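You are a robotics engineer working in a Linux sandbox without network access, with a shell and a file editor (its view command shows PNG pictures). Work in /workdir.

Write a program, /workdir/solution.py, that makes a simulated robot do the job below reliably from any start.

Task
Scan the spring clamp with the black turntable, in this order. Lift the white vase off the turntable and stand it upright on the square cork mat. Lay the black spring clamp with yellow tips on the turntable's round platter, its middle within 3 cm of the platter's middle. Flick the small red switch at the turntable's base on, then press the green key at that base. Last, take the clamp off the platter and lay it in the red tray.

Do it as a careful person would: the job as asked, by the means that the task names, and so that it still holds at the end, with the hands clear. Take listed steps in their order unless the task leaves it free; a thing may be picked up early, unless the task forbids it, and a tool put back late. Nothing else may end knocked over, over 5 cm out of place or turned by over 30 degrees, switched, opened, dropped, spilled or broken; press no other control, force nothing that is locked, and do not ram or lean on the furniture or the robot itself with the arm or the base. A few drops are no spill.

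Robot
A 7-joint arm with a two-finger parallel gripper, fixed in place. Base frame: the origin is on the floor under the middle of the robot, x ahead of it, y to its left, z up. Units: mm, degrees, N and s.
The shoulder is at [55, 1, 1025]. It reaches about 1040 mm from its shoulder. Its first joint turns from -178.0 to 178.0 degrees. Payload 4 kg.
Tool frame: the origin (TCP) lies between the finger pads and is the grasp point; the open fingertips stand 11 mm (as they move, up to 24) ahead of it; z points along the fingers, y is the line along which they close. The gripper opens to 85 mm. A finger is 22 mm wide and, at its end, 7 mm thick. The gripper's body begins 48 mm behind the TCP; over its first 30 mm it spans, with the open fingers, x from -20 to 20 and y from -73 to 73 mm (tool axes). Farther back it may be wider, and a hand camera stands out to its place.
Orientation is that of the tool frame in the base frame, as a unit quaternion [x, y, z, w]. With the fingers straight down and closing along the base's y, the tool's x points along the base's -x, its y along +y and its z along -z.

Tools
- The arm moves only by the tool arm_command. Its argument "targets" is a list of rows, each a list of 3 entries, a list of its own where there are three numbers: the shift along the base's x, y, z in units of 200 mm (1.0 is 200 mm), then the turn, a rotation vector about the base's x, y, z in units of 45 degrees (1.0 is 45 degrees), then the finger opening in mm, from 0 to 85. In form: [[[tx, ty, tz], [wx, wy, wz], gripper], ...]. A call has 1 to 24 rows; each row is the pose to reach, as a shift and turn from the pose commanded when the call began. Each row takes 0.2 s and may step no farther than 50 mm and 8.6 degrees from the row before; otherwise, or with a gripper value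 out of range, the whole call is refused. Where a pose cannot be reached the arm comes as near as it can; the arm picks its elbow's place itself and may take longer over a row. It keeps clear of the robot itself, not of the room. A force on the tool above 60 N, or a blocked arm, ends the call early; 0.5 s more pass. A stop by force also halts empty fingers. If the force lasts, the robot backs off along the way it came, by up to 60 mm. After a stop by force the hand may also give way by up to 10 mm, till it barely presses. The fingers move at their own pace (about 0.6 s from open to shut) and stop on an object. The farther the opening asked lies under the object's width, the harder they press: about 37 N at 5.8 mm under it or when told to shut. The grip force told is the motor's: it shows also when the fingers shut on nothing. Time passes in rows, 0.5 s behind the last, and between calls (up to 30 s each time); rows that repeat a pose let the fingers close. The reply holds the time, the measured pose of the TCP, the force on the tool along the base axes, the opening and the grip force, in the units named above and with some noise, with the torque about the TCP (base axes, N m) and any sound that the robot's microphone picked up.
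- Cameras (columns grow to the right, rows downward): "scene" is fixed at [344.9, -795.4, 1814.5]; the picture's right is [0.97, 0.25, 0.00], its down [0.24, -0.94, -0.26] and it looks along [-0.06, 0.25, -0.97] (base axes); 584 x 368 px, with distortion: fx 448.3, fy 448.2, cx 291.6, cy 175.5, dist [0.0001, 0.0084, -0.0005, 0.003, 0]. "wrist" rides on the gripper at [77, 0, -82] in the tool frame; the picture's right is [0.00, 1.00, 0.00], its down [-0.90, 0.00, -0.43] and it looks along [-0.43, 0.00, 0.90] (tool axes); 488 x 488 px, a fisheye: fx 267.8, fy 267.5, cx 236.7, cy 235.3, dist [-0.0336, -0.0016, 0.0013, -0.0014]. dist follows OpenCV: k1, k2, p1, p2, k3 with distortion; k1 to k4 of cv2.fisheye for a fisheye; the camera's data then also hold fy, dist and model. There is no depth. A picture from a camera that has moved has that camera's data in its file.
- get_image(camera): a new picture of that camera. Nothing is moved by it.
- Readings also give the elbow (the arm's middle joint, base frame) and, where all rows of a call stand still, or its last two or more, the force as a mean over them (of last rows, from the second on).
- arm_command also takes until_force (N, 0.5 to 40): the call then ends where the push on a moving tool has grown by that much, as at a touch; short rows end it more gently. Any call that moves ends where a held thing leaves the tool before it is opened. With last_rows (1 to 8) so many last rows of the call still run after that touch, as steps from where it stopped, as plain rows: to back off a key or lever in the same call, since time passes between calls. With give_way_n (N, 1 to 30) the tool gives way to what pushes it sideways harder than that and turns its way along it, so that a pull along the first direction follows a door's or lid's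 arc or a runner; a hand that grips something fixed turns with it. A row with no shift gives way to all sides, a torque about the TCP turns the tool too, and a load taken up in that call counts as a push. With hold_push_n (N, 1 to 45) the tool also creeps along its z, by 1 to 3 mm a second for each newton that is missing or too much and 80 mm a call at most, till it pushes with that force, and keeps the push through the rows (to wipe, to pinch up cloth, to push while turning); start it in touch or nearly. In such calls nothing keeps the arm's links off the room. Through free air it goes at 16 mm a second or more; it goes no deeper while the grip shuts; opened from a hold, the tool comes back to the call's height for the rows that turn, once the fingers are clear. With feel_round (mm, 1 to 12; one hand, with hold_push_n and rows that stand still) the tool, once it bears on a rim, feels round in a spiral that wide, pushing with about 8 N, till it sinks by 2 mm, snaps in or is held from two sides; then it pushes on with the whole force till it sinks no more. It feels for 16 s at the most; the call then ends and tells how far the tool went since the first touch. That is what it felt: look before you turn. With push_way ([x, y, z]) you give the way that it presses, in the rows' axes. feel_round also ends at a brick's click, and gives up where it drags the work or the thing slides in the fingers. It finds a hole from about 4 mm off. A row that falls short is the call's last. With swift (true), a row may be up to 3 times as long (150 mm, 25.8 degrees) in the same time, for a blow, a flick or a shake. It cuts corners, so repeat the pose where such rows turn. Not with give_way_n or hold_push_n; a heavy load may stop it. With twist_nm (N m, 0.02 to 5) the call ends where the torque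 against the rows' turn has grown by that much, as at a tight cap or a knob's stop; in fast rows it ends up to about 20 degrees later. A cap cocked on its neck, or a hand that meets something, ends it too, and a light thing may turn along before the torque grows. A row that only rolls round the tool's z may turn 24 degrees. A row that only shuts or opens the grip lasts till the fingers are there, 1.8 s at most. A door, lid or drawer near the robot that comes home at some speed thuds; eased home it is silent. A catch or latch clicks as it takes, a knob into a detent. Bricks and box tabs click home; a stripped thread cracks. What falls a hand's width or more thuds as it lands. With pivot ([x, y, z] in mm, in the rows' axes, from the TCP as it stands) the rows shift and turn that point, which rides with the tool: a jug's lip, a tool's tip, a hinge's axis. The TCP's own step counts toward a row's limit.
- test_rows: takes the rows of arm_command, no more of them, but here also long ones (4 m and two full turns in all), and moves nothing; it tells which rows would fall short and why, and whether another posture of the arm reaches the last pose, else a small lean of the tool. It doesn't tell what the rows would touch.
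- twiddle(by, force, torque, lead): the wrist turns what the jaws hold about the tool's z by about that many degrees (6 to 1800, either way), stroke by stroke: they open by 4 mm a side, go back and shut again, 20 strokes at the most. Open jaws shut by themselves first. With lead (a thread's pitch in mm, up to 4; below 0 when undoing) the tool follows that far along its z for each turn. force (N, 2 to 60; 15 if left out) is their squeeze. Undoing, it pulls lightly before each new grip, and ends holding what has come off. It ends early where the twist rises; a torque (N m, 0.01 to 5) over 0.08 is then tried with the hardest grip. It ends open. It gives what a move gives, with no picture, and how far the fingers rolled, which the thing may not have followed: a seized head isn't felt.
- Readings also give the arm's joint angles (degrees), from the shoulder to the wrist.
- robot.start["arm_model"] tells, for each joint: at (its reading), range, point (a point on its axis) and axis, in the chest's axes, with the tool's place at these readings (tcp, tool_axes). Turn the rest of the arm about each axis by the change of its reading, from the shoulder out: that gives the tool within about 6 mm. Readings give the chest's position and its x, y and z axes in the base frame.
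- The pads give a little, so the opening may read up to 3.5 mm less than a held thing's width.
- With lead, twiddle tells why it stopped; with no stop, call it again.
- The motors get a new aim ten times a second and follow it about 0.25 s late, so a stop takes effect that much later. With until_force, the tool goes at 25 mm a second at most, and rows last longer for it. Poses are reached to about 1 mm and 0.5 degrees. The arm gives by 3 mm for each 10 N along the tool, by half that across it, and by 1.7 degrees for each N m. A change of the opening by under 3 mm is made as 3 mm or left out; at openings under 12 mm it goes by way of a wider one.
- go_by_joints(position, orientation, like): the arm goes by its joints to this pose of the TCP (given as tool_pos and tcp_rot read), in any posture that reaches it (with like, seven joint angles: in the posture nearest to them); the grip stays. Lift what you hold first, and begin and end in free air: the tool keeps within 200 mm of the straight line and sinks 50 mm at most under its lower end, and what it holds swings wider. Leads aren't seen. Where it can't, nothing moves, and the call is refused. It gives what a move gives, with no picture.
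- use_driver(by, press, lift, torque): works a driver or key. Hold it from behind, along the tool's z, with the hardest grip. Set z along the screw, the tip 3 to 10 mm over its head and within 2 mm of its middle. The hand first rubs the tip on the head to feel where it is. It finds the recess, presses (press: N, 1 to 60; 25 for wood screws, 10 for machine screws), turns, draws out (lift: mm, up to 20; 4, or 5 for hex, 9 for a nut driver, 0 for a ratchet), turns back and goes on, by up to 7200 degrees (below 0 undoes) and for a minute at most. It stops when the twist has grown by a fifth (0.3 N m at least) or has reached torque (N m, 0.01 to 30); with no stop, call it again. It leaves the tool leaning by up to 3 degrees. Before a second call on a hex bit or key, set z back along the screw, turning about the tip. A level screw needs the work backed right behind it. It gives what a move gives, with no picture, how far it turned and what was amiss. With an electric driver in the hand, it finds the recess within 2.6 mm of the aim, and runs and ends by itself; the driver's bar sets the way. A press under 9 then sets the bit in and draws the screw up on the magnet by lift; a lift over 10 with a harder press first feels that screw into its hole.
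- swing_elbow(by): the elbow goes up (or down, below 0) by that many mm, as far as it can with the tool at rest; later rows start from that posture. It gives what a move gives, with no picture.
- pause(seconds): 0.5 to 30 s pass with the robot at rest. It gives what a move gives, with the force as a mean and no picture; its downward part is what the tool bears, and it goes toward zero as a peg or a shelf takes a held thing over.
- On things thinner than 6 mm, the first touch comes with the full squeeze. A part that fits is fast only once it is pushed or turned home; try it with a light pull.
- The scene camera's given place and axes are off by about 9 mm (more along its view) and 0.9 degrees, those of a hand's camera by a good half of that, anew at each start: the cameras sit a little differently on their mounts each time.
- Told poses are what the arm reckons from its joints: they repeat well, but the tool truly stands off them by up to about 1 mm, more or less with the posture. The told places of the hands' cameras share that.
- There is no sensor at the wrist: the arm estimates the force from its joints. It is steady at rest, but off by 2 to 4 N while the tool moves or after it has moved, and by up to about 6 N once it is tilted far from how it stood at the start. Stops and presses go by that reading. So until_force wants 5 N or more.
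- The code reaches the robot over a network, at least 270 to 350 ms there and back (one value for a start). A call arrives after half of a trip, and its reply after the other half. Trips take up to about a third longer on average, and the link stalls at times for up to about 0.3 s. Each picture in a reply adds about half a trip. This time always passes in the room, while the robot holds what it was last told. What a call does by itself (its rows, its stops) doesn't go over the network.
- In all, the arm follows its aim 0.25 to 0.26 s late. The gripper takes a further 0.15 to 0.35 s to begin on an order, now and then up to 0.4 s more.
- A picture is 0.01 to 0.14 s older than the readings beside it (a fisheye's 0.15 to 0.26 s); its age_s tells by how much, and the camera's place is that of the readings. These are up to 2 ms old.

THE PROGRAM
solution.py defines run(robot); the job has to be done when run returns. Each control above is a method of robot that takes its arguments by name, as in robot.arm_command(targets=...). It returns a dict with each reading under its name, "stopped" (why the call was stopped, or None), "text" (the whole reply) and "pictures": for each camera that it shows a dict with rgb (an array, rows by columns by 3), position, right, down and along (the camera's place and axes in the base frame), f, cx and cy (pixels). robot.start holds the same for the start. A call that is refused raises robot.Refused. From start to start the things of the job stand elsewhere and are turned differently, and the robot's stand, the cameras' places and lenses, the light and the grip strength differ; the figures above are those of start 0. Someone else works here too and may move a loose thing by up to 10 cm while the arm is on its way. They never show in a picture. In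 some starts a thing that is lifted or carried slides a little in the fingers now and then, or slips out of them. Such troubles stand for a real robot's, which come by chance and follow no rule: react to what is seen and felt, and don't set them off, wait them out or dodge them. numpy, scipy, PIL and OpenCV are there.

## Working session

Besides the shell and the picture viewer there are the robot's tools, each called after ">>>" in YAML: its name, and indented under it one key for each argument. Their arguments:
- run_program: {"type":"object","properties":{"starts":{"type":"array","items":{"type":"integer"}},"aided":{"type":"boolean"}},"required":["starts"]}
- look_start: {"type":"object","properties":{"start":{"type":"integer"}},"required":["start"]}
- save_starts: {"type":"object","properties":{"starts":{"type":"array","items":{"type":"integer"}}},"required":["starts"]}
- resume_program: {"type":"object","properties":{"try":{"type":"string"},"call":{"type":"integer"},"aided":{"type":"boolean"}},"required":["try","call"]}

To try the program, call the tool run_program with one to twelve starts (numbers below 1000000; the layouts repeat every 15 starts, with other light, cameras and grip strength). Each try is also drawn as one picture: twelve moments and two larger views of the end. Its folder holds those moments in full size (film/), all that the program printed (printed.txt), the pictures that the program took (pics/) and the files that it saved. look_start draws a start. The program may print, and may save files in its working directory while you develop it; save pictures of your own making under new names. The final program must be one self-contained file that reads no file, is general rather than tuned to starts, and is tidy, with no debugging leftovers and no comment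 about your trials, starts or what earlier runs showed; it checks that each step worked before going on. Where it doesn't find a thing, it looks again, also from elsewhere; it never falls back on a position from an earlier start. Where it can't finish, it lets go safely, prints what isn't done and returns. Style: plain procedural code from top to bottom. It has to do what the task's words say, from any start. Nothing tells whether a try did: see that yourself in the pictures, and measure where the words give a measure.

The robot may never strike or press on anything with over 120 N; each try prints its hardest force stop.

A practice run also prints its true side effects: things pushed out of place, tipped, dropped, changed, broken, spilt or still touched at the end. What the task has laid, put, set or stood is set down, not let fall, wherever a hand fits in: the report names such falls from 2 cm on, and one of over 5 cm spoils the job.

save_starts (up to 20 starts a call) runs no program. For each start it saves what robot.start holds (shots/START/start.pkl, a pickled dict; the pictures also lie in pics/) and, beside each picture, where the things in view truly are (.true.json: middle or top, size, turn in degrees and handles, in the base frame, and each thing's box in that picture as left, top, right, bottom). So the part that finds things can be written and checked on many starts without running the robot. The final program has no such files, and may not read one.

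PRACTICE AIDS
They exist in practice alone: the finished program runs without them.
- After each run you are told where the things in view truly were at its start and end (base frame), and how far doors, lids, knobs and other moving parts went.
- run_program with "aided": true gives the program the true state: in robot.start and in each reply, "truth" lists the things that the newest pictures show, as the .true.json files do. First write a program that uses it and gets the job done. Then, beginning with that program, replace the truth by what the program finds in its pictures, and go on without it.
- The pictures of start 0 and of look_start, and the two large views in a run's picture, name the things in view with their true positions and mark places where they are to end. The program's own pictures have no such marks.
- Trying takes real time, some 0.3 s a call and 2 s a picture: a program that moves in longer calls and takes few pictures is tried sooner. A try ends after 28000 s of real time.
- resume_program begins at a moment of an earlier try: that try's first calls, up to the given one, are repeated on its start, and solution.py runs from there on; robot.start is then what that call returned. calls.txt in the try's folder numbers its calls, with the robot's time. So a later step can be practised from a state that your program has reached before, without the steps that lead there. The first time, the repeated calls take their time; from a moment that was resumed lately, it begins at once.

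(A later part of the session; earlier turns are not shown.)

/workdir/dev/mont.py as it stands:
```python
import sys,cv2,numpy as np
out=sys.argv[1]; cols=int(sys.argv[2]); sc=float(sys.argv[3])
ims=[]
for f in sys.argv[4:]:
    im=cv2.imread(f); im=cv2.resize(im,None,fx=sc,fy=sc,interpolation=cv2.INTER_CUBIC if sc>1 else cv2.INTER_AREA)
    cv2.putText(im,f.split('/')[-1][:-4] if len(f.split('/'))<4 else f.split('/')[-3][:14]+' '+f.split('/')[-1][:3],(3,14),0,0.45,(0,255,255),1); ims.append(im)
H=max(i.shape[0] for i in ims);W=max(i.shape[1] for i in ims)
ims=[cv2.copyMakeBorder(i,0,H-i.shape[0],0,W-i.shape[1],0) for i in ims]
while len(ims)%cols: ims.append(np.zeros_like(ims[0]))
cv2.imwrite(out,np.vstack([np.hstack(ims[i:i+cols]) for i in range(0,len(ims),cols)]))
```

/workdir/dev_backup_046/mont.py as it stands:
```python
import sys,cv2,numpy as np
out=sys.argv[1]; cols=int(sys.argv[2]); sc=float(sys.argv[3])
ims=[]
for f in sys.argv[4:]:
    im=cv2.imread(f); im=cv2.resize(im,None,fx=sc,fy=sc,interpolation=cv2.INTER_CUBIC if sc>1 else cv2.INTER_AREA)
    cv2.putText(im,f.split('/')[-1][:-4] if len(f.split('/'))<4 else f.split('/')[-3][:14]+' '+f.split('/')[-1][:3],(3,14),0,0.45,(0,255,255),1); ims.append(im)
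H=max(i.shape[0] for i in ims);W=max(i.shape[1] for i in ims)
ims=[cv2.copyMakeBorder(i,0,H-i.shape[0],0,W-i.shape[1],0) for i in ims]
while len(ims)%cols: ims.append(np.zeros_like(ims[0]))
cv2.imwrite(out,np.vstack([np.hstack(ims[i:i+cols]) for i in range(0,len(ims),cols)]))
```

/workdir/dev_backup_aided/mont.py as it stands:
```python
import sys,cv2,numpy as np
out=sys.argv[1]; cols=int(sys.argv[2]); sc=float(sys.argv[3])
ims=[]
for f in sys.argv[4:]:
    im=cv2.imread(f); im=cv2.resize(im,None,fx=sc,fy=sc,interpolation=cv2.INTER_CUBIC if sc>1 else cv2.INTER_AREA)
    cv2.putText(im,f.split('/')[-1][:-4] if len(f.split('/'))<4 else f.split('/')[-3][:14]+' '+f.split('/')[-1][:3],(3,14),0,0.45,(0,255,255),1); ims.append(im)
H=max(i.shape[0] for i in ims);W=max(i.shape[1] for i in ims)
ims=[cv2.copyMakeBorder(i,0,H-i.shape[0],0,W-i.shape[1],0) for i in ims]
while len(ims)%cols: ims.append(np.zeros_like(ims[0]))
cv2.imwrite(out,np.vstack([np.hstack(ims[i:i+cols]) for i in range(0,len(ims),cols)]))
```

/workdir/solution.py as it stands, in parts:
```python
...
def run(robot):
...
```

View /tmp/inc.png

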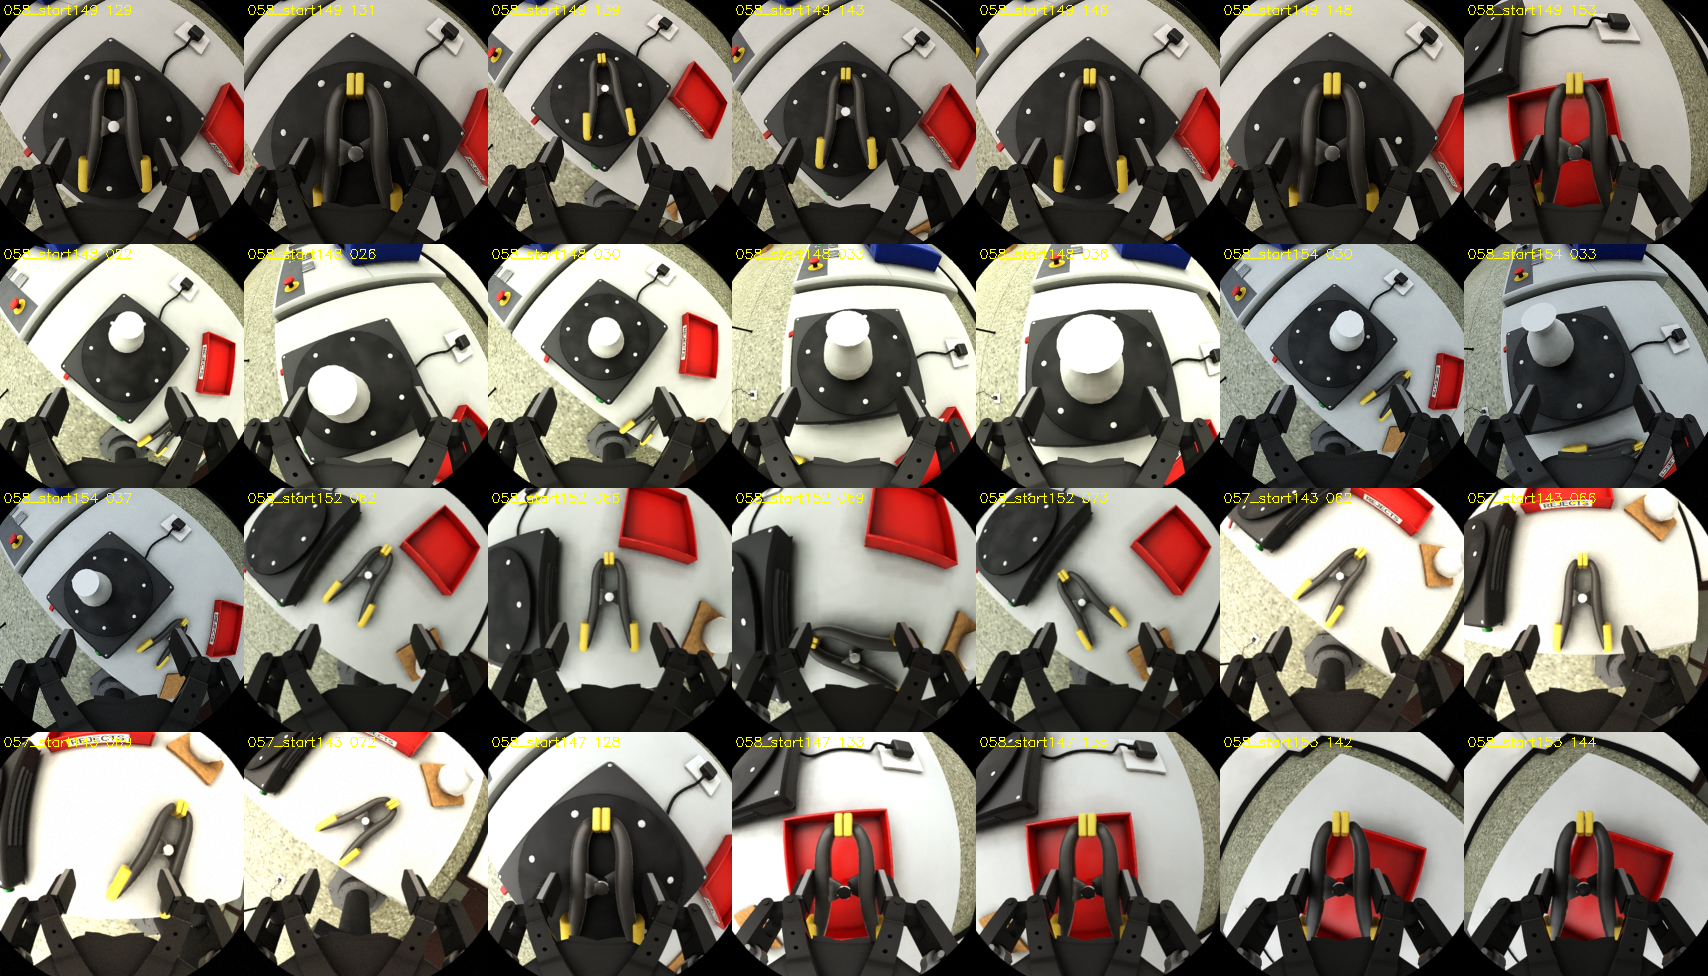

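View /tmp/ends.png

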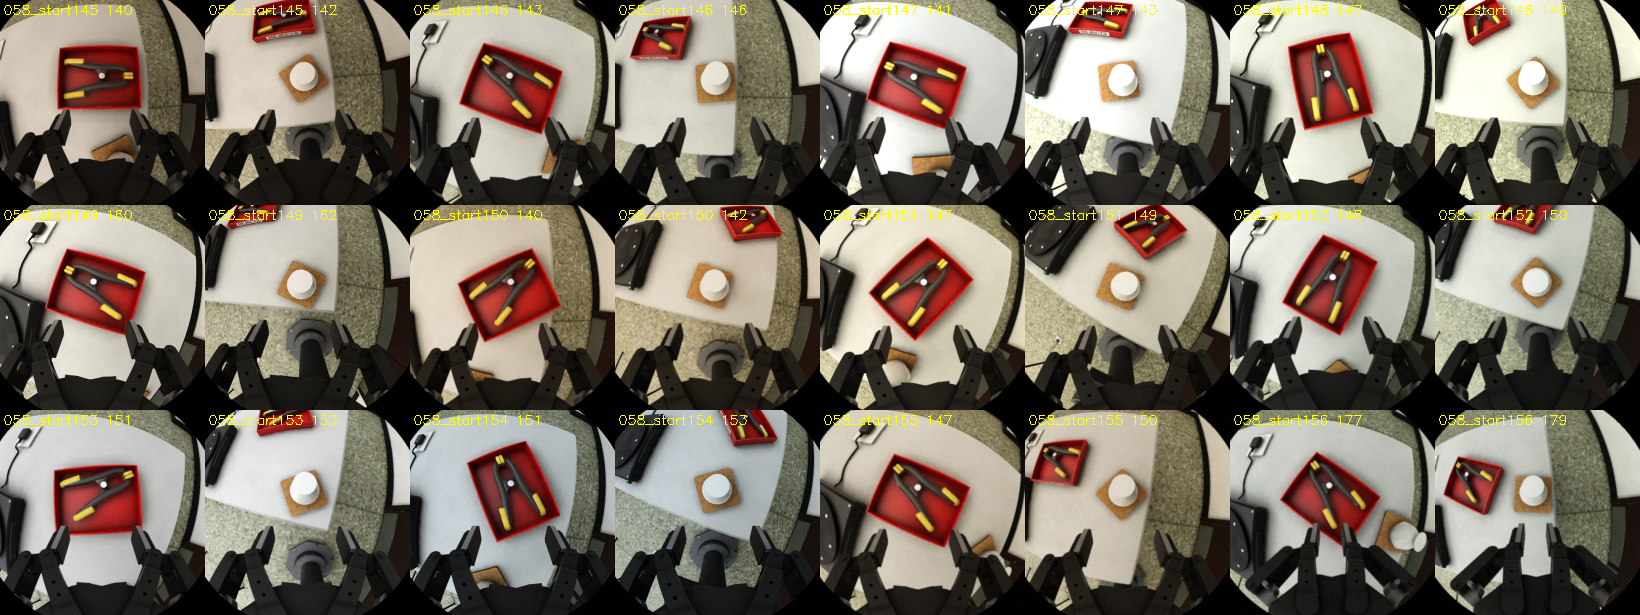

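>>> run_program:
  starts: [157,158,159,160,161,162,163,164,165,166,167,168]

```text
start 157: the program ran to its end; ended at 278 s after 141 calls; force stops 0; side effects: none; picture: runs/059_start157/film.png
truly, at the start (base frame, mm): plaster vase model middle [574.0, 476.0, 837.0], turned -128.0 degrees; cork box liner middle [445.0, 84.0, 725.0], turned 110.0 degrees; spring clamp middle [463.0, 220.0, 732.0], turned 0.0 degrees; scanner platter top [520.0, 470.0, 787.0], turned -90.0 degrees; scanner turntable power switch middle [387.0, 558.0, 742.0], turned to -0.0 degrees (shut 0.0, open 50.0); scanner turntable scan key middle [394.0, 385.0, 748.0], slid to -0.0 (shut 0.0, open 4.0); reject tray middle [706.0, 210.0, 737.0], turned 24.0 degrees; scanner turntable platter middle [520.0, 470.0, 782.0], turned to 0.0 degrees (shut 0.0, open 360.0); scanner turntable middle [520.0, 470.0, 747.0], turned -90.0 degrees
truly, at the end (base frame, mm): plaster vase model middle [443.0, 67.0, 780.0], turned 170.0 degrees; cork box liner middle [445.0, 84.0, 725.0], turned 110.0 degrees; spring clamp middle [698.0, 229.0, 736.0], turned 24.0 degrees; scanner platter top [520.0, 470.0, 787.0], turned -91.0 degrees; scanner turntable power switch middle [387.0, 558.0, 753.0], turned to 50.0 degrees (shut 0.0, open 50.0); scanner turntable scan key middle [394.0, 385.0, 748.0], slid to -0.0 (shut 0.0, open 4.0); reject tray middle [706.0, 210.0, 737.0], turned 24.0 degrees
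truly, parts that move: scanner turntable power switch turns from 0 (shut) to 50 (open) degrees: -0 at the start, -0 to 50 on the way, 50 at the end; scanner turntable scan key slides from 0 (shut) to 4 (open) mm: -0 at the start, -0 to 4 on the way, -0 at the end; scanner turntable platter turns from 0 (shut) to 360 (open) degrees: 0 at the start, -8.1 to 0 on the way, -1.4 at the end; laser welder emergency stop slides from 0 (shut) to 8 (open) mm: 0 at the start, 0 to 0 on the way, 0 at the end
Done: the vase stands on the mat, the clamp was scanned and lies in the tray.

start 158: the program ran to its end; ended at 255 s after 124 calls; force stops 0; side effects: none; picture: runs/059_start158/film.png
truly, at the start (base frame, mm): plaster vase model middle [558.0, 577.0, 837.0], turned -32.0 degrees; cork box liner middle [634.0, 165.0, 725.0], turned 46.0 degrees; spring clamp middle [439.0, 339.0, 732.0], turned 0.0 degrees; scanner platter top [520.0, 570.0, 787.0], turned -90.0 degrees; scanner turntable power switch middle [387.0, 658.0, 742.0], turned to -0.0 degrees (shut 0.0, open 50.0); scanner turntable scan key middle [394.0, 485.0, 748.0], slid to -0.0 (shut 0.0, open 4.0); reject tray middle [700.0, 350.0, 737.0], turned -90.0 degrees; scanner turntable platter middle [520.0, 570.0, 782.0], turned to 0.0 degrees (shut 0.0, open 360.0); scanner turntable middle [520.0, 570.0, 747.0], turned -90.0 degrees
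truly, at the end (base frame, mm): plaster vase model middle [633.0, 166.0, 780.0], turned -41.0 degrees; cork box liner middle [634.0, 165.0, 725.0], turned 46.0 degrees; spring clamp middle [686.0, 355.0, 736.0], turned 86.0 degrees; scanner platter top [520.0, 570.0, 787.0], turned -90.0 degrees; scanner turntable power switch middle [387.0, 658.0, 753.0], turned to 50.0 degrees (shut 0.0, open 50.0); scanner turntable scan key middle [394.0, 485.0, 748.0], slid to -0.0 (shut 0.0, open 4.0); reject tray middle [700.0, 350.0, 737.0], turned -90.0 degrees
truly, parts that move: scanner turntable power switch turns from 0 (shut) to 50 (open) degrees: -0 at the start, -0 to 50 on the way, 50 at the end; scanner turntable scan key slides from 0 (shut) to 4 (open) mm: -0 at the start, -0 to 4 on the way, -0 at the end; scanner turntable platter turns from 0 (shut) to 360 (open) degrees: 0 at the start, 0 to 0.3 on the way, 0.3 at the end; laser welder emergency stop slides from 0 (shut) to 8 (open) mm: 0 at the start, 0 to 0 on the way, 0 at the end
Done: the vase stands on the mat, the clamp was scanned and lies in the tray.

start 159: the program ran to its end; ended at 279 s after 133 calls; force stops 0; side effects: none; picture: runs/059_start159/film.png
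truly, at the start (base frame, mm): plaster vase model middle [822.0, 100.0, 837.0], turned 133.0 degrees; cork box liner middle [419.0, -175.0, 725.0], turned 6.0 degrees; spring clamp middle [543.0, -92.0, 732.0], turned -45.0 degrees; scanner platter top [771.0, 106.0, 787.0], turned -135.0 degrees; scanner turntable power switch middle [739.0, 262.0, 742.0], turned to -0.0 degrees (shut 0.0, open 50.0); scanner turntable scan key middle [622.0, 135.0, 748.0], slid to -0.0 (shut 0.0, open 4.0); reject tray middle [607.0, -298.0, 737.0], turned -146.0 degrees
truly, at the end (base frame, mm): plaster vase model middle [410.0, -182.0, 780.0], turned 64.0 degrees; cork box liner middle [419.0, -175.0, 725.0], turned 6.0 degrees; spring clamp middle [595.0, -280.0, 736.0], turned 34.0 degrees; scanner platter top [771.0, 106.0, 787.0], turned -136.0 degrees; scanner turntable power switch middle [740.0, 262.0, 753.0], turned to 50.0 degrees (shut 0.0, open 50.0); scanner turntable scan key middle [622.0, 136.0, 748.0], slid to -0.0 (shut 0.0, open 4.0); reject tray middle [607.0, -298.0, 737.0], turned -146.0 degrees
truly, parts that move: scanner turntable power switch turns from 0 (shut) to 50 (open) degrees: -0 at the start, -0 to 50 on the way, 50 at the end; scanner turntable scan key slides from 0 (shut) to 4 (open) mm: -0 at the start, -0 to 4 on the way, -0 at the end; scanner turntable platter turns from 0 (shut) to 360 (open) degrees: 0 at the start, -0.7 to 0 on the way, -0.6 at the end; laser welder emergency stop slides from 0 (shut) to 8 (open) mm: 0 at the start, 0 to 0 on the way, 0 at the end
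Done: the vase stands on the mat, the clamp was scanned and lies in the tray.

start 160: the program ran to its end; ended at 231 s after 119 calls; force stops 0; side effects: none; picture: runs/059_start160/film.png
truly, at the start (base frame, mm): plaster vase model middle [744.0, -131.0, 837.0], turned 51.0 degrees; cork box liner middle [368.0, -388.0, 725.0], turned -19.0 degrees; spring clamp middle [485.0, -244.0, 732.0], turned -45.0 degrees; scanner platter top [700.0, -106.0, 787.0], turned -135.0 degrees; scanner turntable power switch middle [668.0, 50.0, 742.0], turned to -0.0 degrees (shut 0.0, open 50.0); scanner turntable scan key middle [551.0, -77.0, 748.0], slid to -0.0 (shut 0.0, open 4.0); reject tray middle [541.0, -503.0, 737.0], turned -136.0 degrees
truly, at the end (base frame, mm): plaster vase model middle [371.0, -387.0, 780.0], turned -8.0 degrees; cork box liner middle [368.0, -388.0, 725.0], turned -19.0 degrees; spring clamp middle [554.0, -518.0, 736.0], turned -136.0 degrees; scanner platter top [701.0, -106.0, 787.0], turned -137.0 degrees; scanner turntable power switch middle [670.0, 50.0, 753.0], turned to 50.0 degrees (shut 0.0, open 50.0); scanner turntable scan key middle [552.0, -76.0, 748.0], slid to -0.0 (shut 0.0, open 4.0); reject tray middle [541.0, -503.0, 737.0], turned -136.0 degrees
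truly, parts that move: scanner turntable power switch turns from 0 (shut) to 50 (open) degrees: -0 at the start, -0 to 50 on the way, 50 at the end; scanner turntable scan key slides from 0 (shut) to 4 (open) mm: -0 at the start, -0 to 4 on the way, -0 at the end; scanner turntable platter turns from 0 (shut) to 360 (open) degrees: 0 at the start, -1.3 to 0 on the way, -1.3 at the end; laser welder emergency stop slides from 0 (shut) to 8 (open) mm: 0 at the start, 0 to 0 on the way, 0 at the end
Done: the vase stands on the mat, the clamp was scanned and lies in the tray.

start 161: the program ran to its end; ended at 234 s after 119 calls; force stops 0; side effects: none; picture: runs/059_start161/film.png
truly, at the start (base frame, mm): plaster vase model middle [890.0, -70.0, 837.0], turned -37.0 degrees; cork box liner middle [544.0, -459.0, 725.0], turned 141.0 degrees; spring clamp middle [591.0, -246.0, 732.0], turned -45.0 degrees; scanner platter top [841.0, -106.0, 787.0], turned -135.0 degrees; scanner turntable power switch middle [810.0, 50.0, 742.0], turned to -0.0 degrees (shut 0.0, open 50.0); scanner turntable scan key middle [692.0, -77.0, 748.0], slid to -0.0 (shut 0.0, open 4.0); reject tray middle [771.0, -437.0, 737.0], turned -142.0 degrees; scanner turntable platter middle [841.0, -106.0, 782.0], turned to 0.0 degrees (shut 0.0, open 360.0); scanner turntable middle [841.0, -106.0, 747.0], turned -135.0 degrees
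truly, at the end (base frame, mm): plaster vase model middle [543.0, -459.0, 780.0], turned -47.0 degrees; cork box liner middle [544.0, -459.0, 725.0], turned 141.0 degrees; spring clamp middle [774.0, -425.0, 736.0], turned 22.0 degrees; scanner platter top [841.0, -106.0, 787.0], turned -136.0 degrees; scanner turntable power switch middle [810.0, 50.0, 753.0], turned to 50.0 degrees (shut 0.0, open 50.0); scanner turntable scan key middle [692.0, -77.0, 748.0], slid to -0.0 (shut 0.0, open 4.0); reject tray middle [769.0, -436.0, 737.0], turned -142.0 degrees
truly, parts that move: scanner turntable power switch turns from 0 (shut) to 50 (open) degrees: -0 at the start, -0 to 50 on the way, 50 at the end; scanner turntable scan key slides from 0 (shut) to 4 (open) mm: -0 at the start, -0 to 4 on the way, -0 at the end; scanner turntable platter turns from 0 (shut) to 360 (open) degrees: 0 at the start, -1 to 0 on the way, -0.9 at the end; laser welder emergency stop slides from 0 (shut) to 8 (open) mm: 0 at the start, 0 to 0 on the way, 0 at the end
Done: the vase stands on the mat, the clamp was scanned and lies in the tray.

start 162: the program ran to its end; ended at 227 s after 119 calls; force stops 0; side effects: none; picture: runs/059_start162/film.png
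truly, at the start (base frame, mm): plaster vase model middle [828.0, 2.0, 837.0], turned -132.0 degrees; cork box liner middle [523.0, -258.0, 725.0], turned -22.0 degrees; spring clamp middle [626.0, -192.0, 732.0], turned -45.0 degrees; scanner platter top [771.0, -35.0, 787.0], turned -135.0 degrees; scanner turntable power switch middle [739.0, 121.0, 742.0], turned to -0.0 degrees (shut 0.0, open 50.0); scanner turntable scan key middle [622.0, -6.0, 748.0], slid to -0.0 (shut 0.0, open 4.0); reject tray middle [743.0, -318.0, 737.0], turned -135.0 degrees
truly, at the end (base frame, mm): plaster vase model middle [508.0, -266.0, 780.0], turned 167.0 degrees; cork box liner middle [523.0, -258.0, 725.0], turned -22.0 degrees; spring clamp middle [734.0, -304.0, 736.0], turned 40.0 degrees; scanner platter top [771.0, -35.0, 787.0], turned -135.0 degrees; scanner turntable power switch middle [740.0, 121.0, 753.0], turned to 50.0 degrees (shut 0.0, open 50.0); scanner turntable scan key middle [622.0, -6.0, 748.0], slid to -0.0 (shut 0.0, open 4.0); reject tray middle [743.0, -318.0, 737.0], turned -135.0 degrees
truly, parts that move: scanner turntable power switch turns from 0 (shut) to 50 (open) degrees: -0 at the start, -0 to 50 on the way, 50 at the end; scanner turntable scan key slides from 0 (shut) to 4 (open) mm: -0 at the start, -0 to 4 on the way, -0 at the end; scanner turntable platter turns from 0 (shut) to 360 (open) degrees: 0 at the start, -0.4 to 0 on the way, -0.2 at the end; laser welder emergency stop slides from 0 (shut) to 8 (open) mm: 0 at the start, 0 to 0 on the way, 0 at the end
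Done: the vase stands on the mat, the clamp was scanned and lies in the tray.

start 163: the program ran to its end; ended at 217 s after 122 calls; force stops 0; side effects: none; picture: runs/059_start163/film.png
truly, at the start (base frame, mm): plaster vase model middle [549.0, -597.0, 837.0], turned 17.0 degrees; cork box liner middle [94.0, -512.0, 725.0], turned 42.0 degrees; spring clamp middle [310.0, -476.0, 732.0], turned -90.0 degrees; scanner platter top [520.0, -570.0, 787.0], turned 180.0 degrees; scanner turntable power switch middle [608.0, -438.0, 742.0], turned to -0.0 degrees (shut 0.0, open 50.0); scanner turntable scan key middle [435.0, -444.0, 748.0], slid to -0.0 (shut 0.0, open 4.0); reject tray middle [280.0, -740.0, 737.0], turned 119.0 degrees; scanner turntable platter middle [520.0, -570.0, 782.0], turned to 0.0 degrees (shut 0.0, open 360.0); scanner turntable middle [520.0, -570.0, 747.0], turned 180.0 degrees
truly, at the end (base frame, mm): plaster vase model middle [95.0, -513.0, 780.0], turned -1.0 degrees; cork box liner middle [94.0, -512.0, 725.0], turned 42.0 degrees; spring clamp middle [299.0, -729.0, 736.0], turned -60.0 degrees; scanner platter top [520.0, -570.0, 787.0], turned 172.0 degrees; scanner turntable power switch middle [608.0, -438.0, 753.0], turned to 50.0 degrees (shut 0.0, open 50.0); scanner turntable scan key middle [435.0, -444.0, 748.0], slid to -0.0 (shut 0.0, open 4.0); reject tray middle [280.0, -740.0, 737.0], turned 119.0 degrees
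truly, parts that move: scanner turntable power switch turns from 0 (shut) to 50 (open) degrees: -0 at the start, -0 to 50 on the way, 50 at the end; scanner turntable scan key slides from 0 (shut) to 4 (open) mm: -0 at the start, -0 to 4 on the way, -0 at the end; scanner turntable platter turns from 0 (shut) to 360 (open) degrees: 0 at the start, -8.5 to 0 on the way, -8.5 at the end; laser welder emergency stop slides from 0 (shut) to 8 (open) mm: 0 at the start, 0 to 0 on the way, 0 at the end
Done: the vase stands on the mat, the clamp was scanned and lies in the tray.

start 164: the program ran to its end; ended at 252 s after 131 calls; force stops 0; side effects: none; picture: runs/059_start164/film.png
truly, at the start (base frame, mm): plaster vase model middle [559.0, -605.0, 837.0], turned -77.0 degrees; cork box liner middle [102.0, -470.0, 725.0], turned -111.0 degrees; spring clamp middle [220.0, -568.0, 732.0], turned -90.0 degrees; scanner platter top [520.0, -570.0, 787.0], turned 180.0 degrees; scanner turntable power switch middle [608.0, -438.0, 742.0], turned to -0.0 degrees (shut 0.0, open 50.0); scanner turntable scan key middle [435.0, -444.0, 748.0], slid to -0.0 (shut 0.0, open 4.0); reject tray middle [300.0, -750.0, 737.0], turned 180.0 degrees; scanner turntable platter middle [520.0, -570.0, 782.0], turned to 0.0 degrees (shut 0.0, open 360.0)
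truly, at the end (base frame, mm): plaster vase model middle [101.0, -465.0, 780.0], turned -86.0 degrees; cork box liner middle [102.0, -470.0, 725.0], turned -111.0 degrees; spring clamp middle [306.0, -741.0, 736.0], turned -10.0 degrees; scanner platter top [520.0, -570.0, 787.0], turned -180.0 degrees; scanner turntable power switch middle [608.0, -438.0, 753.0], turned to 50.0 degrees (shut 0.0, open 50.0); scanner turntable scan key middle [435.0, -444.0, 748.0], slid to -0.0 (shut 0.0, open 4.0); reject tray middle [299.0, -750.0, 737.0], turned 180.0 degrees
truly, parts that move: scanner turntable power switch turns from 0 (shut) to 50 (open) degrees: -0 at the start, -0 to 50 on the way, 50 at the end; scanner turntable scan key slides from 0 (shut) to 4 (open) mm: -0 at the start, -0 to 4 on the way, -0 at the end; scanner turntable platter turns from 0 (shut) to 360 (open) degrees: 0 at the start, 0 to 0.5 on the way, 0.5 at the end; laser welder emergency stop slides from 0 (shut) to 8 (open) mm: 0 at the start, 0 to 0 on the way, 0 at the end
Done: the vase stands on the mat, the clamp was scanned and lies in the tray.

start 165: the program ran to its end; ended at 233 s after 120 calls; force stops 0; side effects: none; picture: runs/059_start165/film.png
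truly, at the start (base frame, mm): plaster vase model middle [526.0, -714.0, 837.0], turned 50.0 degrees; cork box liner middle [196.0, -596.0, 725.0], turned 82.0 degrees; spring clamp middle [325.0, -656.0, 732.0], turned -90.0 degrees; scanner platter top [520.0, -670.0, 787.0], turned 180.0 degrees; scanner turntable power switch middle [608.0, -538.0, 742.0], turned to -0.0 degrees (shut 0.0, open 50.0); scanner turntable scan key middle [435.0, -544.0, 748.0], slid to -0.0 (shut 0.0, open 4.0); reject tray middle [109.0, -852.0, 737.0], turned 28.0 degrees
truly, at the end (base frame, mm): plaster vase model middle [181.0, -586.0, 780.0], turned -10.0 degrees; cork box liner middle [196.0, -596.0, 725.0], turned 82.0 degrees; spring clamp middle [130.0, -883.0, 736.0], turned -134.0 degrees; scanner platter top [520.0, -670.0, 787.0], turned 178.0 degrees; scanner turntable power switch middle [608.0, -538.0, 753.0], turned to 50.0 degrees (shut 0.0, open 50.0); scanner turntable scan key middle [435.0, -544.0, 748.0], slid to -0.0 (shut 0.0, open 4.0); reject tray middle [109.0, -852.0, 737.0], turned 28.0 degrees
truly, parts that move: scanner turntable power switch turns from 0 (shut) to 50 (open) degrees: -0 at the start, -0 to 50 on the way, 50 at the end; scanner turntable scan key slides from 0 (shut) to 4 (open) mm: -0 at the start, -0 to 4 on the way, -0 at the end; scanner turntable platter turns from 0 (shut) to 360 (open) degrees: 0 at the start, -2.1 to 0.7 on the way, -1.9 at the end; laser welder emergency stop slides from 0 (shut) to 8 (open) mm: 0 at the start, 0 to 0 on the way, 0 at the end
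Done: the vase stands on the mat, the clamp was scanned and lies in the tray.

start 166: the program ran to its end; ended at 237 s after 124 calls; force stops 0; side effects: none; picture: runs/059_start166/film.png
truly, at the start (base frame, mm): plaster vase model middle [499.0, 545.0, 837.0], turned 35.0 degrees; cork box liner middle [467.0, 270.0, 725.0], turned 9.0 degrees; spring clamp middle [407.0, 400.0, 732.0], turned 0.0 degrees; scanner platter top [520.0, 570.0, 787.0], turned -90.0 degrees; scanner turntable power switch middle [387.0, 658.0, 742.0], turned to -0.0 degrees (shut 0.0, open 50.0); scanner turntable scan key middle [394.0, 485.0, 748.0], slid to -0.0 (shut 0.0, open 4.0); reject tray middle [674.0, 285.0, 737.0], turned 160.0 degrees
truly, at the end (base frame, mm): plaster vase model middle [473.0, 258.0, 780.0], turned 29.0 degrees; cork box liner middle [467.0, 270.0, 725.0], turned 9.0 degrees; spring clamp middle [682.0, 305.0, 736.0], turned -20.0 degrees; scanner platter top [520.0, 570.0, 787.0], turned -90.0 degrees; scanner turntable power switch middle [388.0, 658.0, 753.0], turned to 50.0 degrees (shut 0.0, open 50.0); scanner turntable scan key middle [394.0, 485.0, 748.0], slid to -0.0 (shut 0.0, open 4.0); reject tray middle [674.0, 285.0, 737.0], turned 160.0 degrees; scanner turntable platter middle [520.0, 570.0, 782.0], turned to -0.1 degrees (shut 0.0, open 360.0)
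truly, parts that move: scanner turntable power switch turns from 0 (shut) to 50 (open) degrees: -0 at the start, -0 to 50 on the way, 50 at the end; scanner turntable scan key slides from 0 (shut) to 4 (open) mm: -0 at the start, -0 to 4 on the way, -0 at the end; scanner turntable platter turns from 0 (shut) to 360 (open) degrees: 0 at the start, -0.1 to 0 on the way, -0.1 at the end; laser welder emergency stop slides from 0 (shut) to 8 (open) mm: 0 at the start, 0 to 0 on the way, 0 at the end
Done: the vase stands on the mat, the clamp was scanned and lies in the tray.

start 167: the program ran to its end; ended at 243 s after 121 calls; force stops 0; side effects: none; picture: runs/059_start167/film.png
truly, at the start (base frame, mm): plaster vase model middle [815.0, 44.0, 837.0], turned -82.0 degrees; cork box liner middle [448.0, -206.0, 725.0], turned -70.0 degrees; spring clamp middle [647.0, -91.0, 732.0], turned -45.0 degrees; scanner platter top [771.0, 36.0, 787.0], turned -135.0 degrees; scanner turntable power switch middle [739.0, 192.0, 742.0], turned to -0.0 degrees (shut 0.0, open 50.0); scanner turntable scan key middle [622.0, 64.0, 748.0], slid to -0.0 (shut 0.0, open 4.0); reject tray middle [684.0, -299.0, 737.0], turned 126.0 degrees
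truly, at the end (base frame, mm): plaster vase model middle [447.0, -206.0, 780.0], turned -147.0 degrees; cork box liner middle [448.0, -206.0, 725.0], turned -70.0 degrees; spring clamp middle [701.0, -282.0, 736.0], turned -55.0 degrees; scanner platter top [771.0, 35.0, 787.0], turned -135.0 degrees; scanner turntable power switch middle [739.0, 192.0, 753.0], turned to 50.0 degrees (shut 0.0, open 50.0); scanner turntable scan key middle [622.0, 64.0, 748.0], slid to -0.0 (shut 0.0, open 4.0); reject tray middle [684.0, -299.0, 737.0], turned 126.0 degrees
truly, parts that move: scanner turntable power switch turns from 0 (shut) to 50 (open) degrees: -0 at the start, -0 to 50 on the way, 50 at the end; scanner turntable scan key slides from 0 (shut) to 4 (open) mm: -0 at the start, -0 to 4 on the way, -0 at the end; scanner turntable platter turns from 0 (shut) to 360 (open) degrees: 0 at the start, -0.5 to 0 on the way, -0.5 at the end; laser welder emergency stop slides from 0 (shut) to 8 (open) mm: 0 at the start, 0 to 0 on the way, 0 at the end
Done: the vase stands on the mat, the clamp was scanned and lies in the tray.

start 168: the program ran to its end; ended at 247 s after 121 calls; force stops 0; side effects: none; picture: runs/059_start168/film.png
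truly, at the start (base frame, mm): plaster vase model middle [611.0, -593.0, 837.0], turned -157.0 degrees; cork box liner middle [193.0, -538.0, 725.0], turned -57.0 degrees; spring clamp middle [374.0, -582.0, 732.0], turned -90.0 degrees; scanner platter top [620.0, -620.0, 787.0], turned 180.0 degrees; scanner turntable power switch middle [708.0, -488.0, 742.0], turned to -0.0 degrees (shut 0.0, open 50.0); reject tray middle [327.0, -800.0, 737.0], turned 21.0 degrees
truly, at the end (base frame, mm): plaster vase model middle [194.0, -538.0, 780.0], turned 151.0 degrees; cork box liner middle [193.0, -538.0, 725.0], turned -57.0 degrees; spring clamp middle [347.0, -836.0, 736.0], turned -137.0 degrees; scanner platter top [620.0, -620.0, 787.0], turned -180.0 degrees; scanner turntable power switch middle [708.0, -488.0, 753.0], turned to 50.0 degrees (shut 0.0, open 50.0); scanner turntable scan key middle [535.0, -494.0, 748.0], slid to -0.0 (shut 0.0, open 4.0); reject tray middle [327.0, -795.0, 737.0], turned 22.0 degrees
truly, parts that move: scanner turntable power switch turns from 0 (shut) to 50 (open) degrees: -0 at the start, -0 to 50 on the way, 50 at the end; scanner turntable platter turns from 0 (shut) to 360 (open) degrees: 0 at the start, 0 to 0.1 on the way, 0.1 at the end; laser welder emergency stop slides from 0 (shut) to 8 (open) mm: 0 at the start, 0 to 0 on the way, 0 at the end; scanner turntable scan key slides from 0 (shut) to 4 (open) mm: -0 at the start, -0 to 4 on the way, -0 at the end
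Done: the vase stands on the mat, the clamp was scanned and lies in the tray.
```

```bash
cd /workdir && md5sum solution.py runs/059_start168/solution.py runs/050_start129/solution.py; python dev/measure.py runs/059_start* 2>&1 | tail -30; python - <<'E'
import glob,subprocess
def w(d): return sorted(glob.glob(f'runs/{d}/pics/*wrist.png'))
fs=[]
for d in sorted(glob.glob('runs/059_start*')):
    fs+=sorted(glob.glob(d+'/pics/*wrist.png'))[-2:]
subprocess.run(['python','dev/mont.py','/tmp/ends.png','8','0.42']+fs)
E
```

```text
0facdd0615746853dc9ff629890dce01  solution.py
0facdd0615746853dc9ff629890dce01  runs/059_start168/solution.py
0facdd0615746853dc9ff629890dce01  runs/050_start129/solution.py
059_start157 call 116 clamp middle off by 3.9 mm [-1.   3.7] II..I.I.I.I.I.I.I.I..I..I..I.I..................I....I.I..I.I.I.......I..I.I.I...I....I..I............I..I...........I..I.I.I...I....I.I.....
059_start158 call 103 clamp middle off by 3.6 mm [-0.4  3.6] II.I.I.I.I.....I.I.I.I..I.I.................I....I.I..I.I.I...I....I..I.................I..I............I..I.I.I...I....I.I.
059_start159 call 108 clamp middle off by 4.5 mm [-0.6  4.5] II..I.I.I.I.....I.I.I.I..I.I.....................I....I.I..I.I.I...I....I..I.................I..I............I..I.I.I...I....I.I.....
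059_start160 call 98 clamp middle off by 4.5 mm [0.1 4.5] II.I.I.I.I.I.I.I.I..I.I...................I.......I.I..I.I.I...I....I..I.............I..I..........I..I.I.I...I....I.I.
059_start161 call 97 clamp middle off by 5.3 mm [0.  5.3] II.I.I.I.I.I.I.I.I..I.I.....................I....I.I..I.I.I...I....I..I.............I..I..........I..I.I.I...I.....I.I.
059_start162 call 96 clamp middle off by 5.4 mm [-0.3  5.4] II..I.I.I.I.I.I.I.I..I.I..................I....I.I..I.I.I...I....I..I.............I..I...........I..I.I.I...I.I....I.I.
059_start163 call 101 clamp middle off by 3.2 mm [-1.2  3. ] II.I.I.I.I.I.I.I.I..I..I..I.I...................I....I.I..I.I.I...I....I..I............I..I...........I..I.I.I...I....I.I.
059_start164 call 96 clamp middle off by 5.8 mm [2.6 5.2] II.I.I.I.I.I.I.I.I..I.I....................I....I.I..I.I.I...I....I..I............I..I...........I..I.I.I......I..I.I.I...I....I.I.
059_start165 call 98 clamp middle off by 4.3 mm [-0.7  4.2] II.I.I.I.I.I.I.I.I..I.I......I.........I....I....I.I..I.I.I...I....I..I.............I..I...........I..I.I.I...I.....I.I.
059_start166 call 97 clamp middle off by 3.0 mm [0. 3.] II..I.I.I.I.I.I.I.I..I.I.............I....I.I..I.I.I...I....I..I..................I..I............I..I.I.I...I.I....I.I.....
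059_start167 call 100 clamp middle off by 4.4 mm [-0.3  4.4] II..I.I.I.I.....I.I.I.I..I.I...................I....I.I..I.I.I...I....I..I............I..I...........I..I.I.I...I....I.I.
059_start168 call 99 clamp middle off by 4.5 mm [1.1 4.3] II.I.I.I.I.I.I.I.I..I.I..................I....I.I..I.I.I...I....I..I.................I..I...........I..I.I.I...I.....I.I.
```

View /tmp/ends.png

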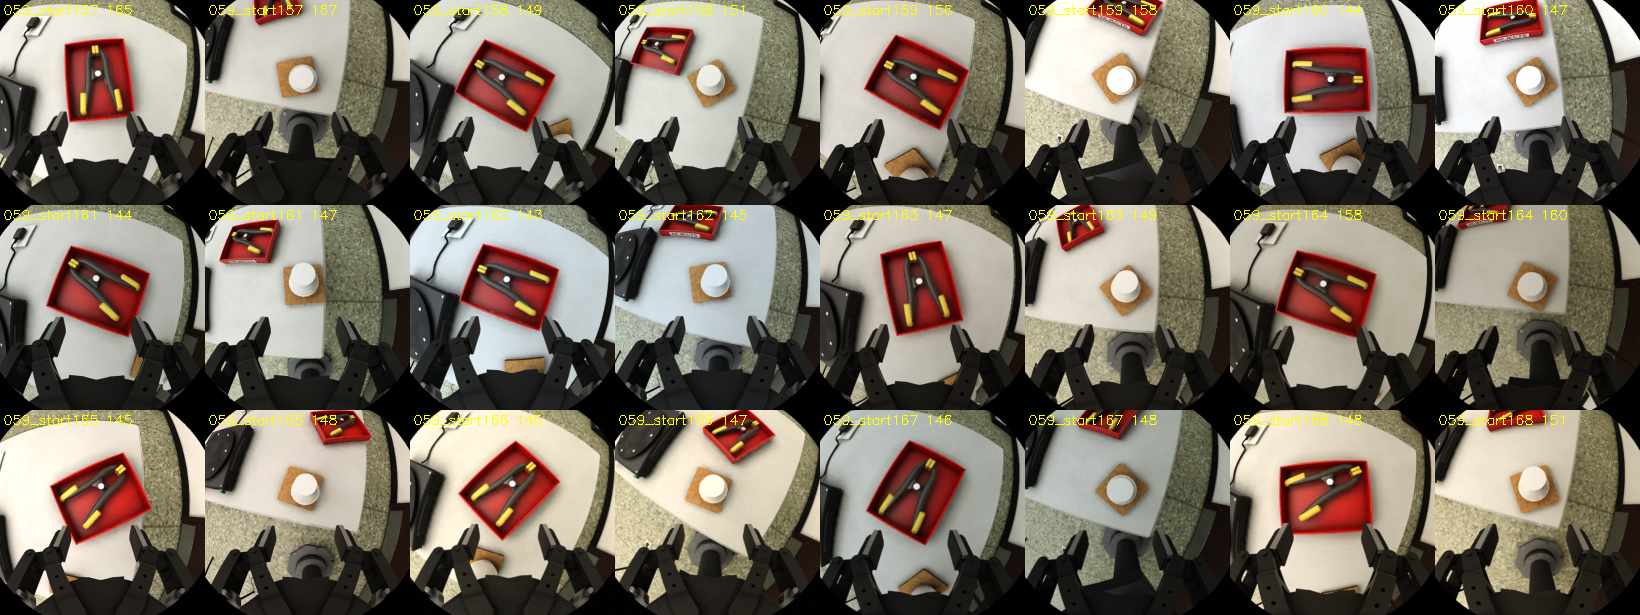

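```bash
cd /workdir && python - <<'E'
import glob,subprocess
def w(d): return sorted(glob.glob(f'runs/{d}/pics/*wrist.png'))
fs=w('059_start157')[8:11]+w('059_start157')[17:21]+w('059_start165')[10:15]+w('059_start160')[11:13]+w('059_start163')[8:11]+w('059_start164')[-9:-5]
subprocess.run(['python','dev/mont.py','/tmp/inc.png','7','0.5']+fs)
E
```

```text
(no output)
```

View /tmp/inc.png

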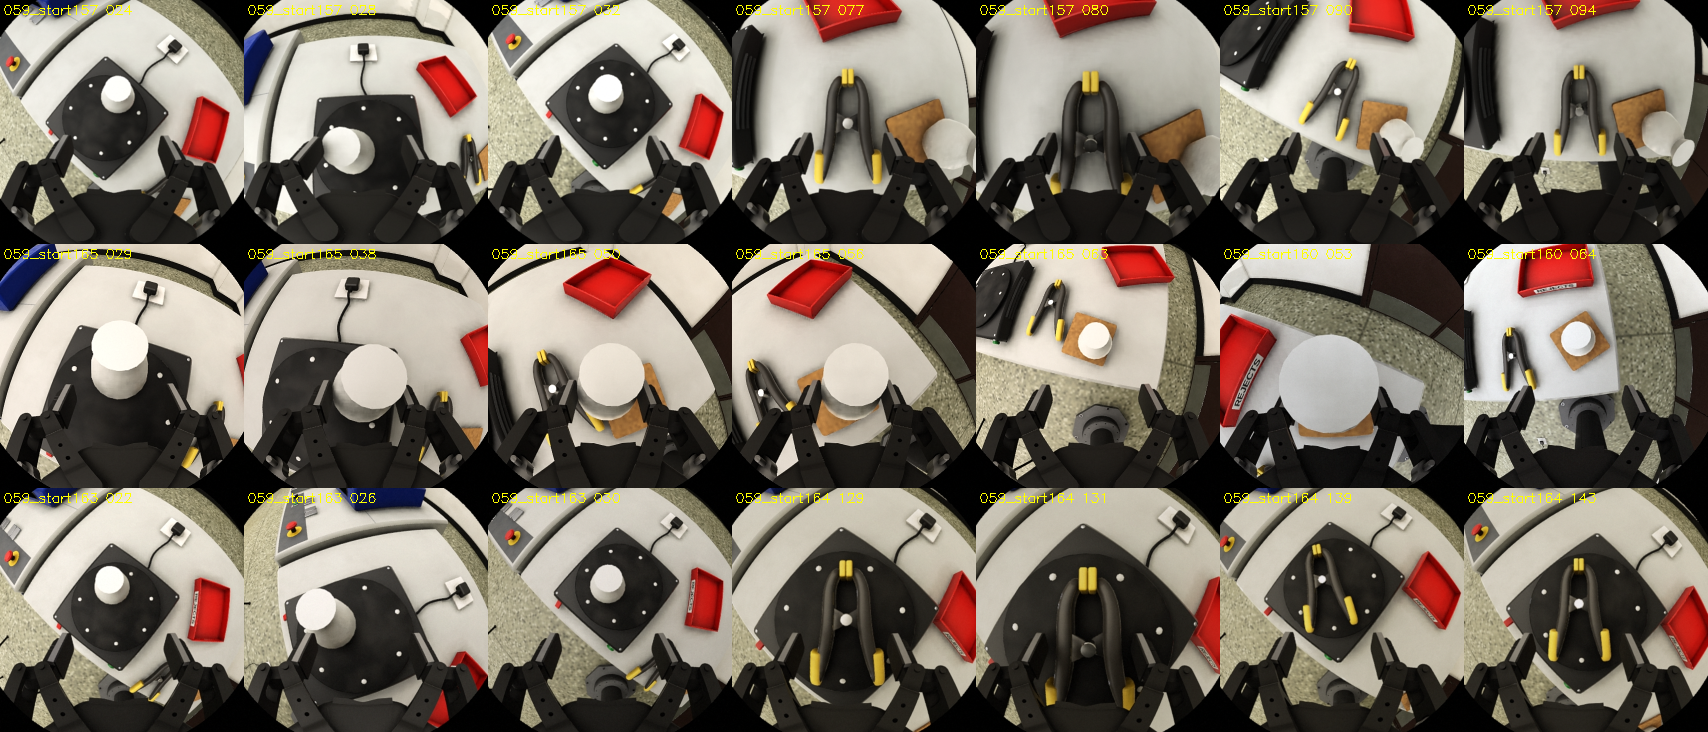

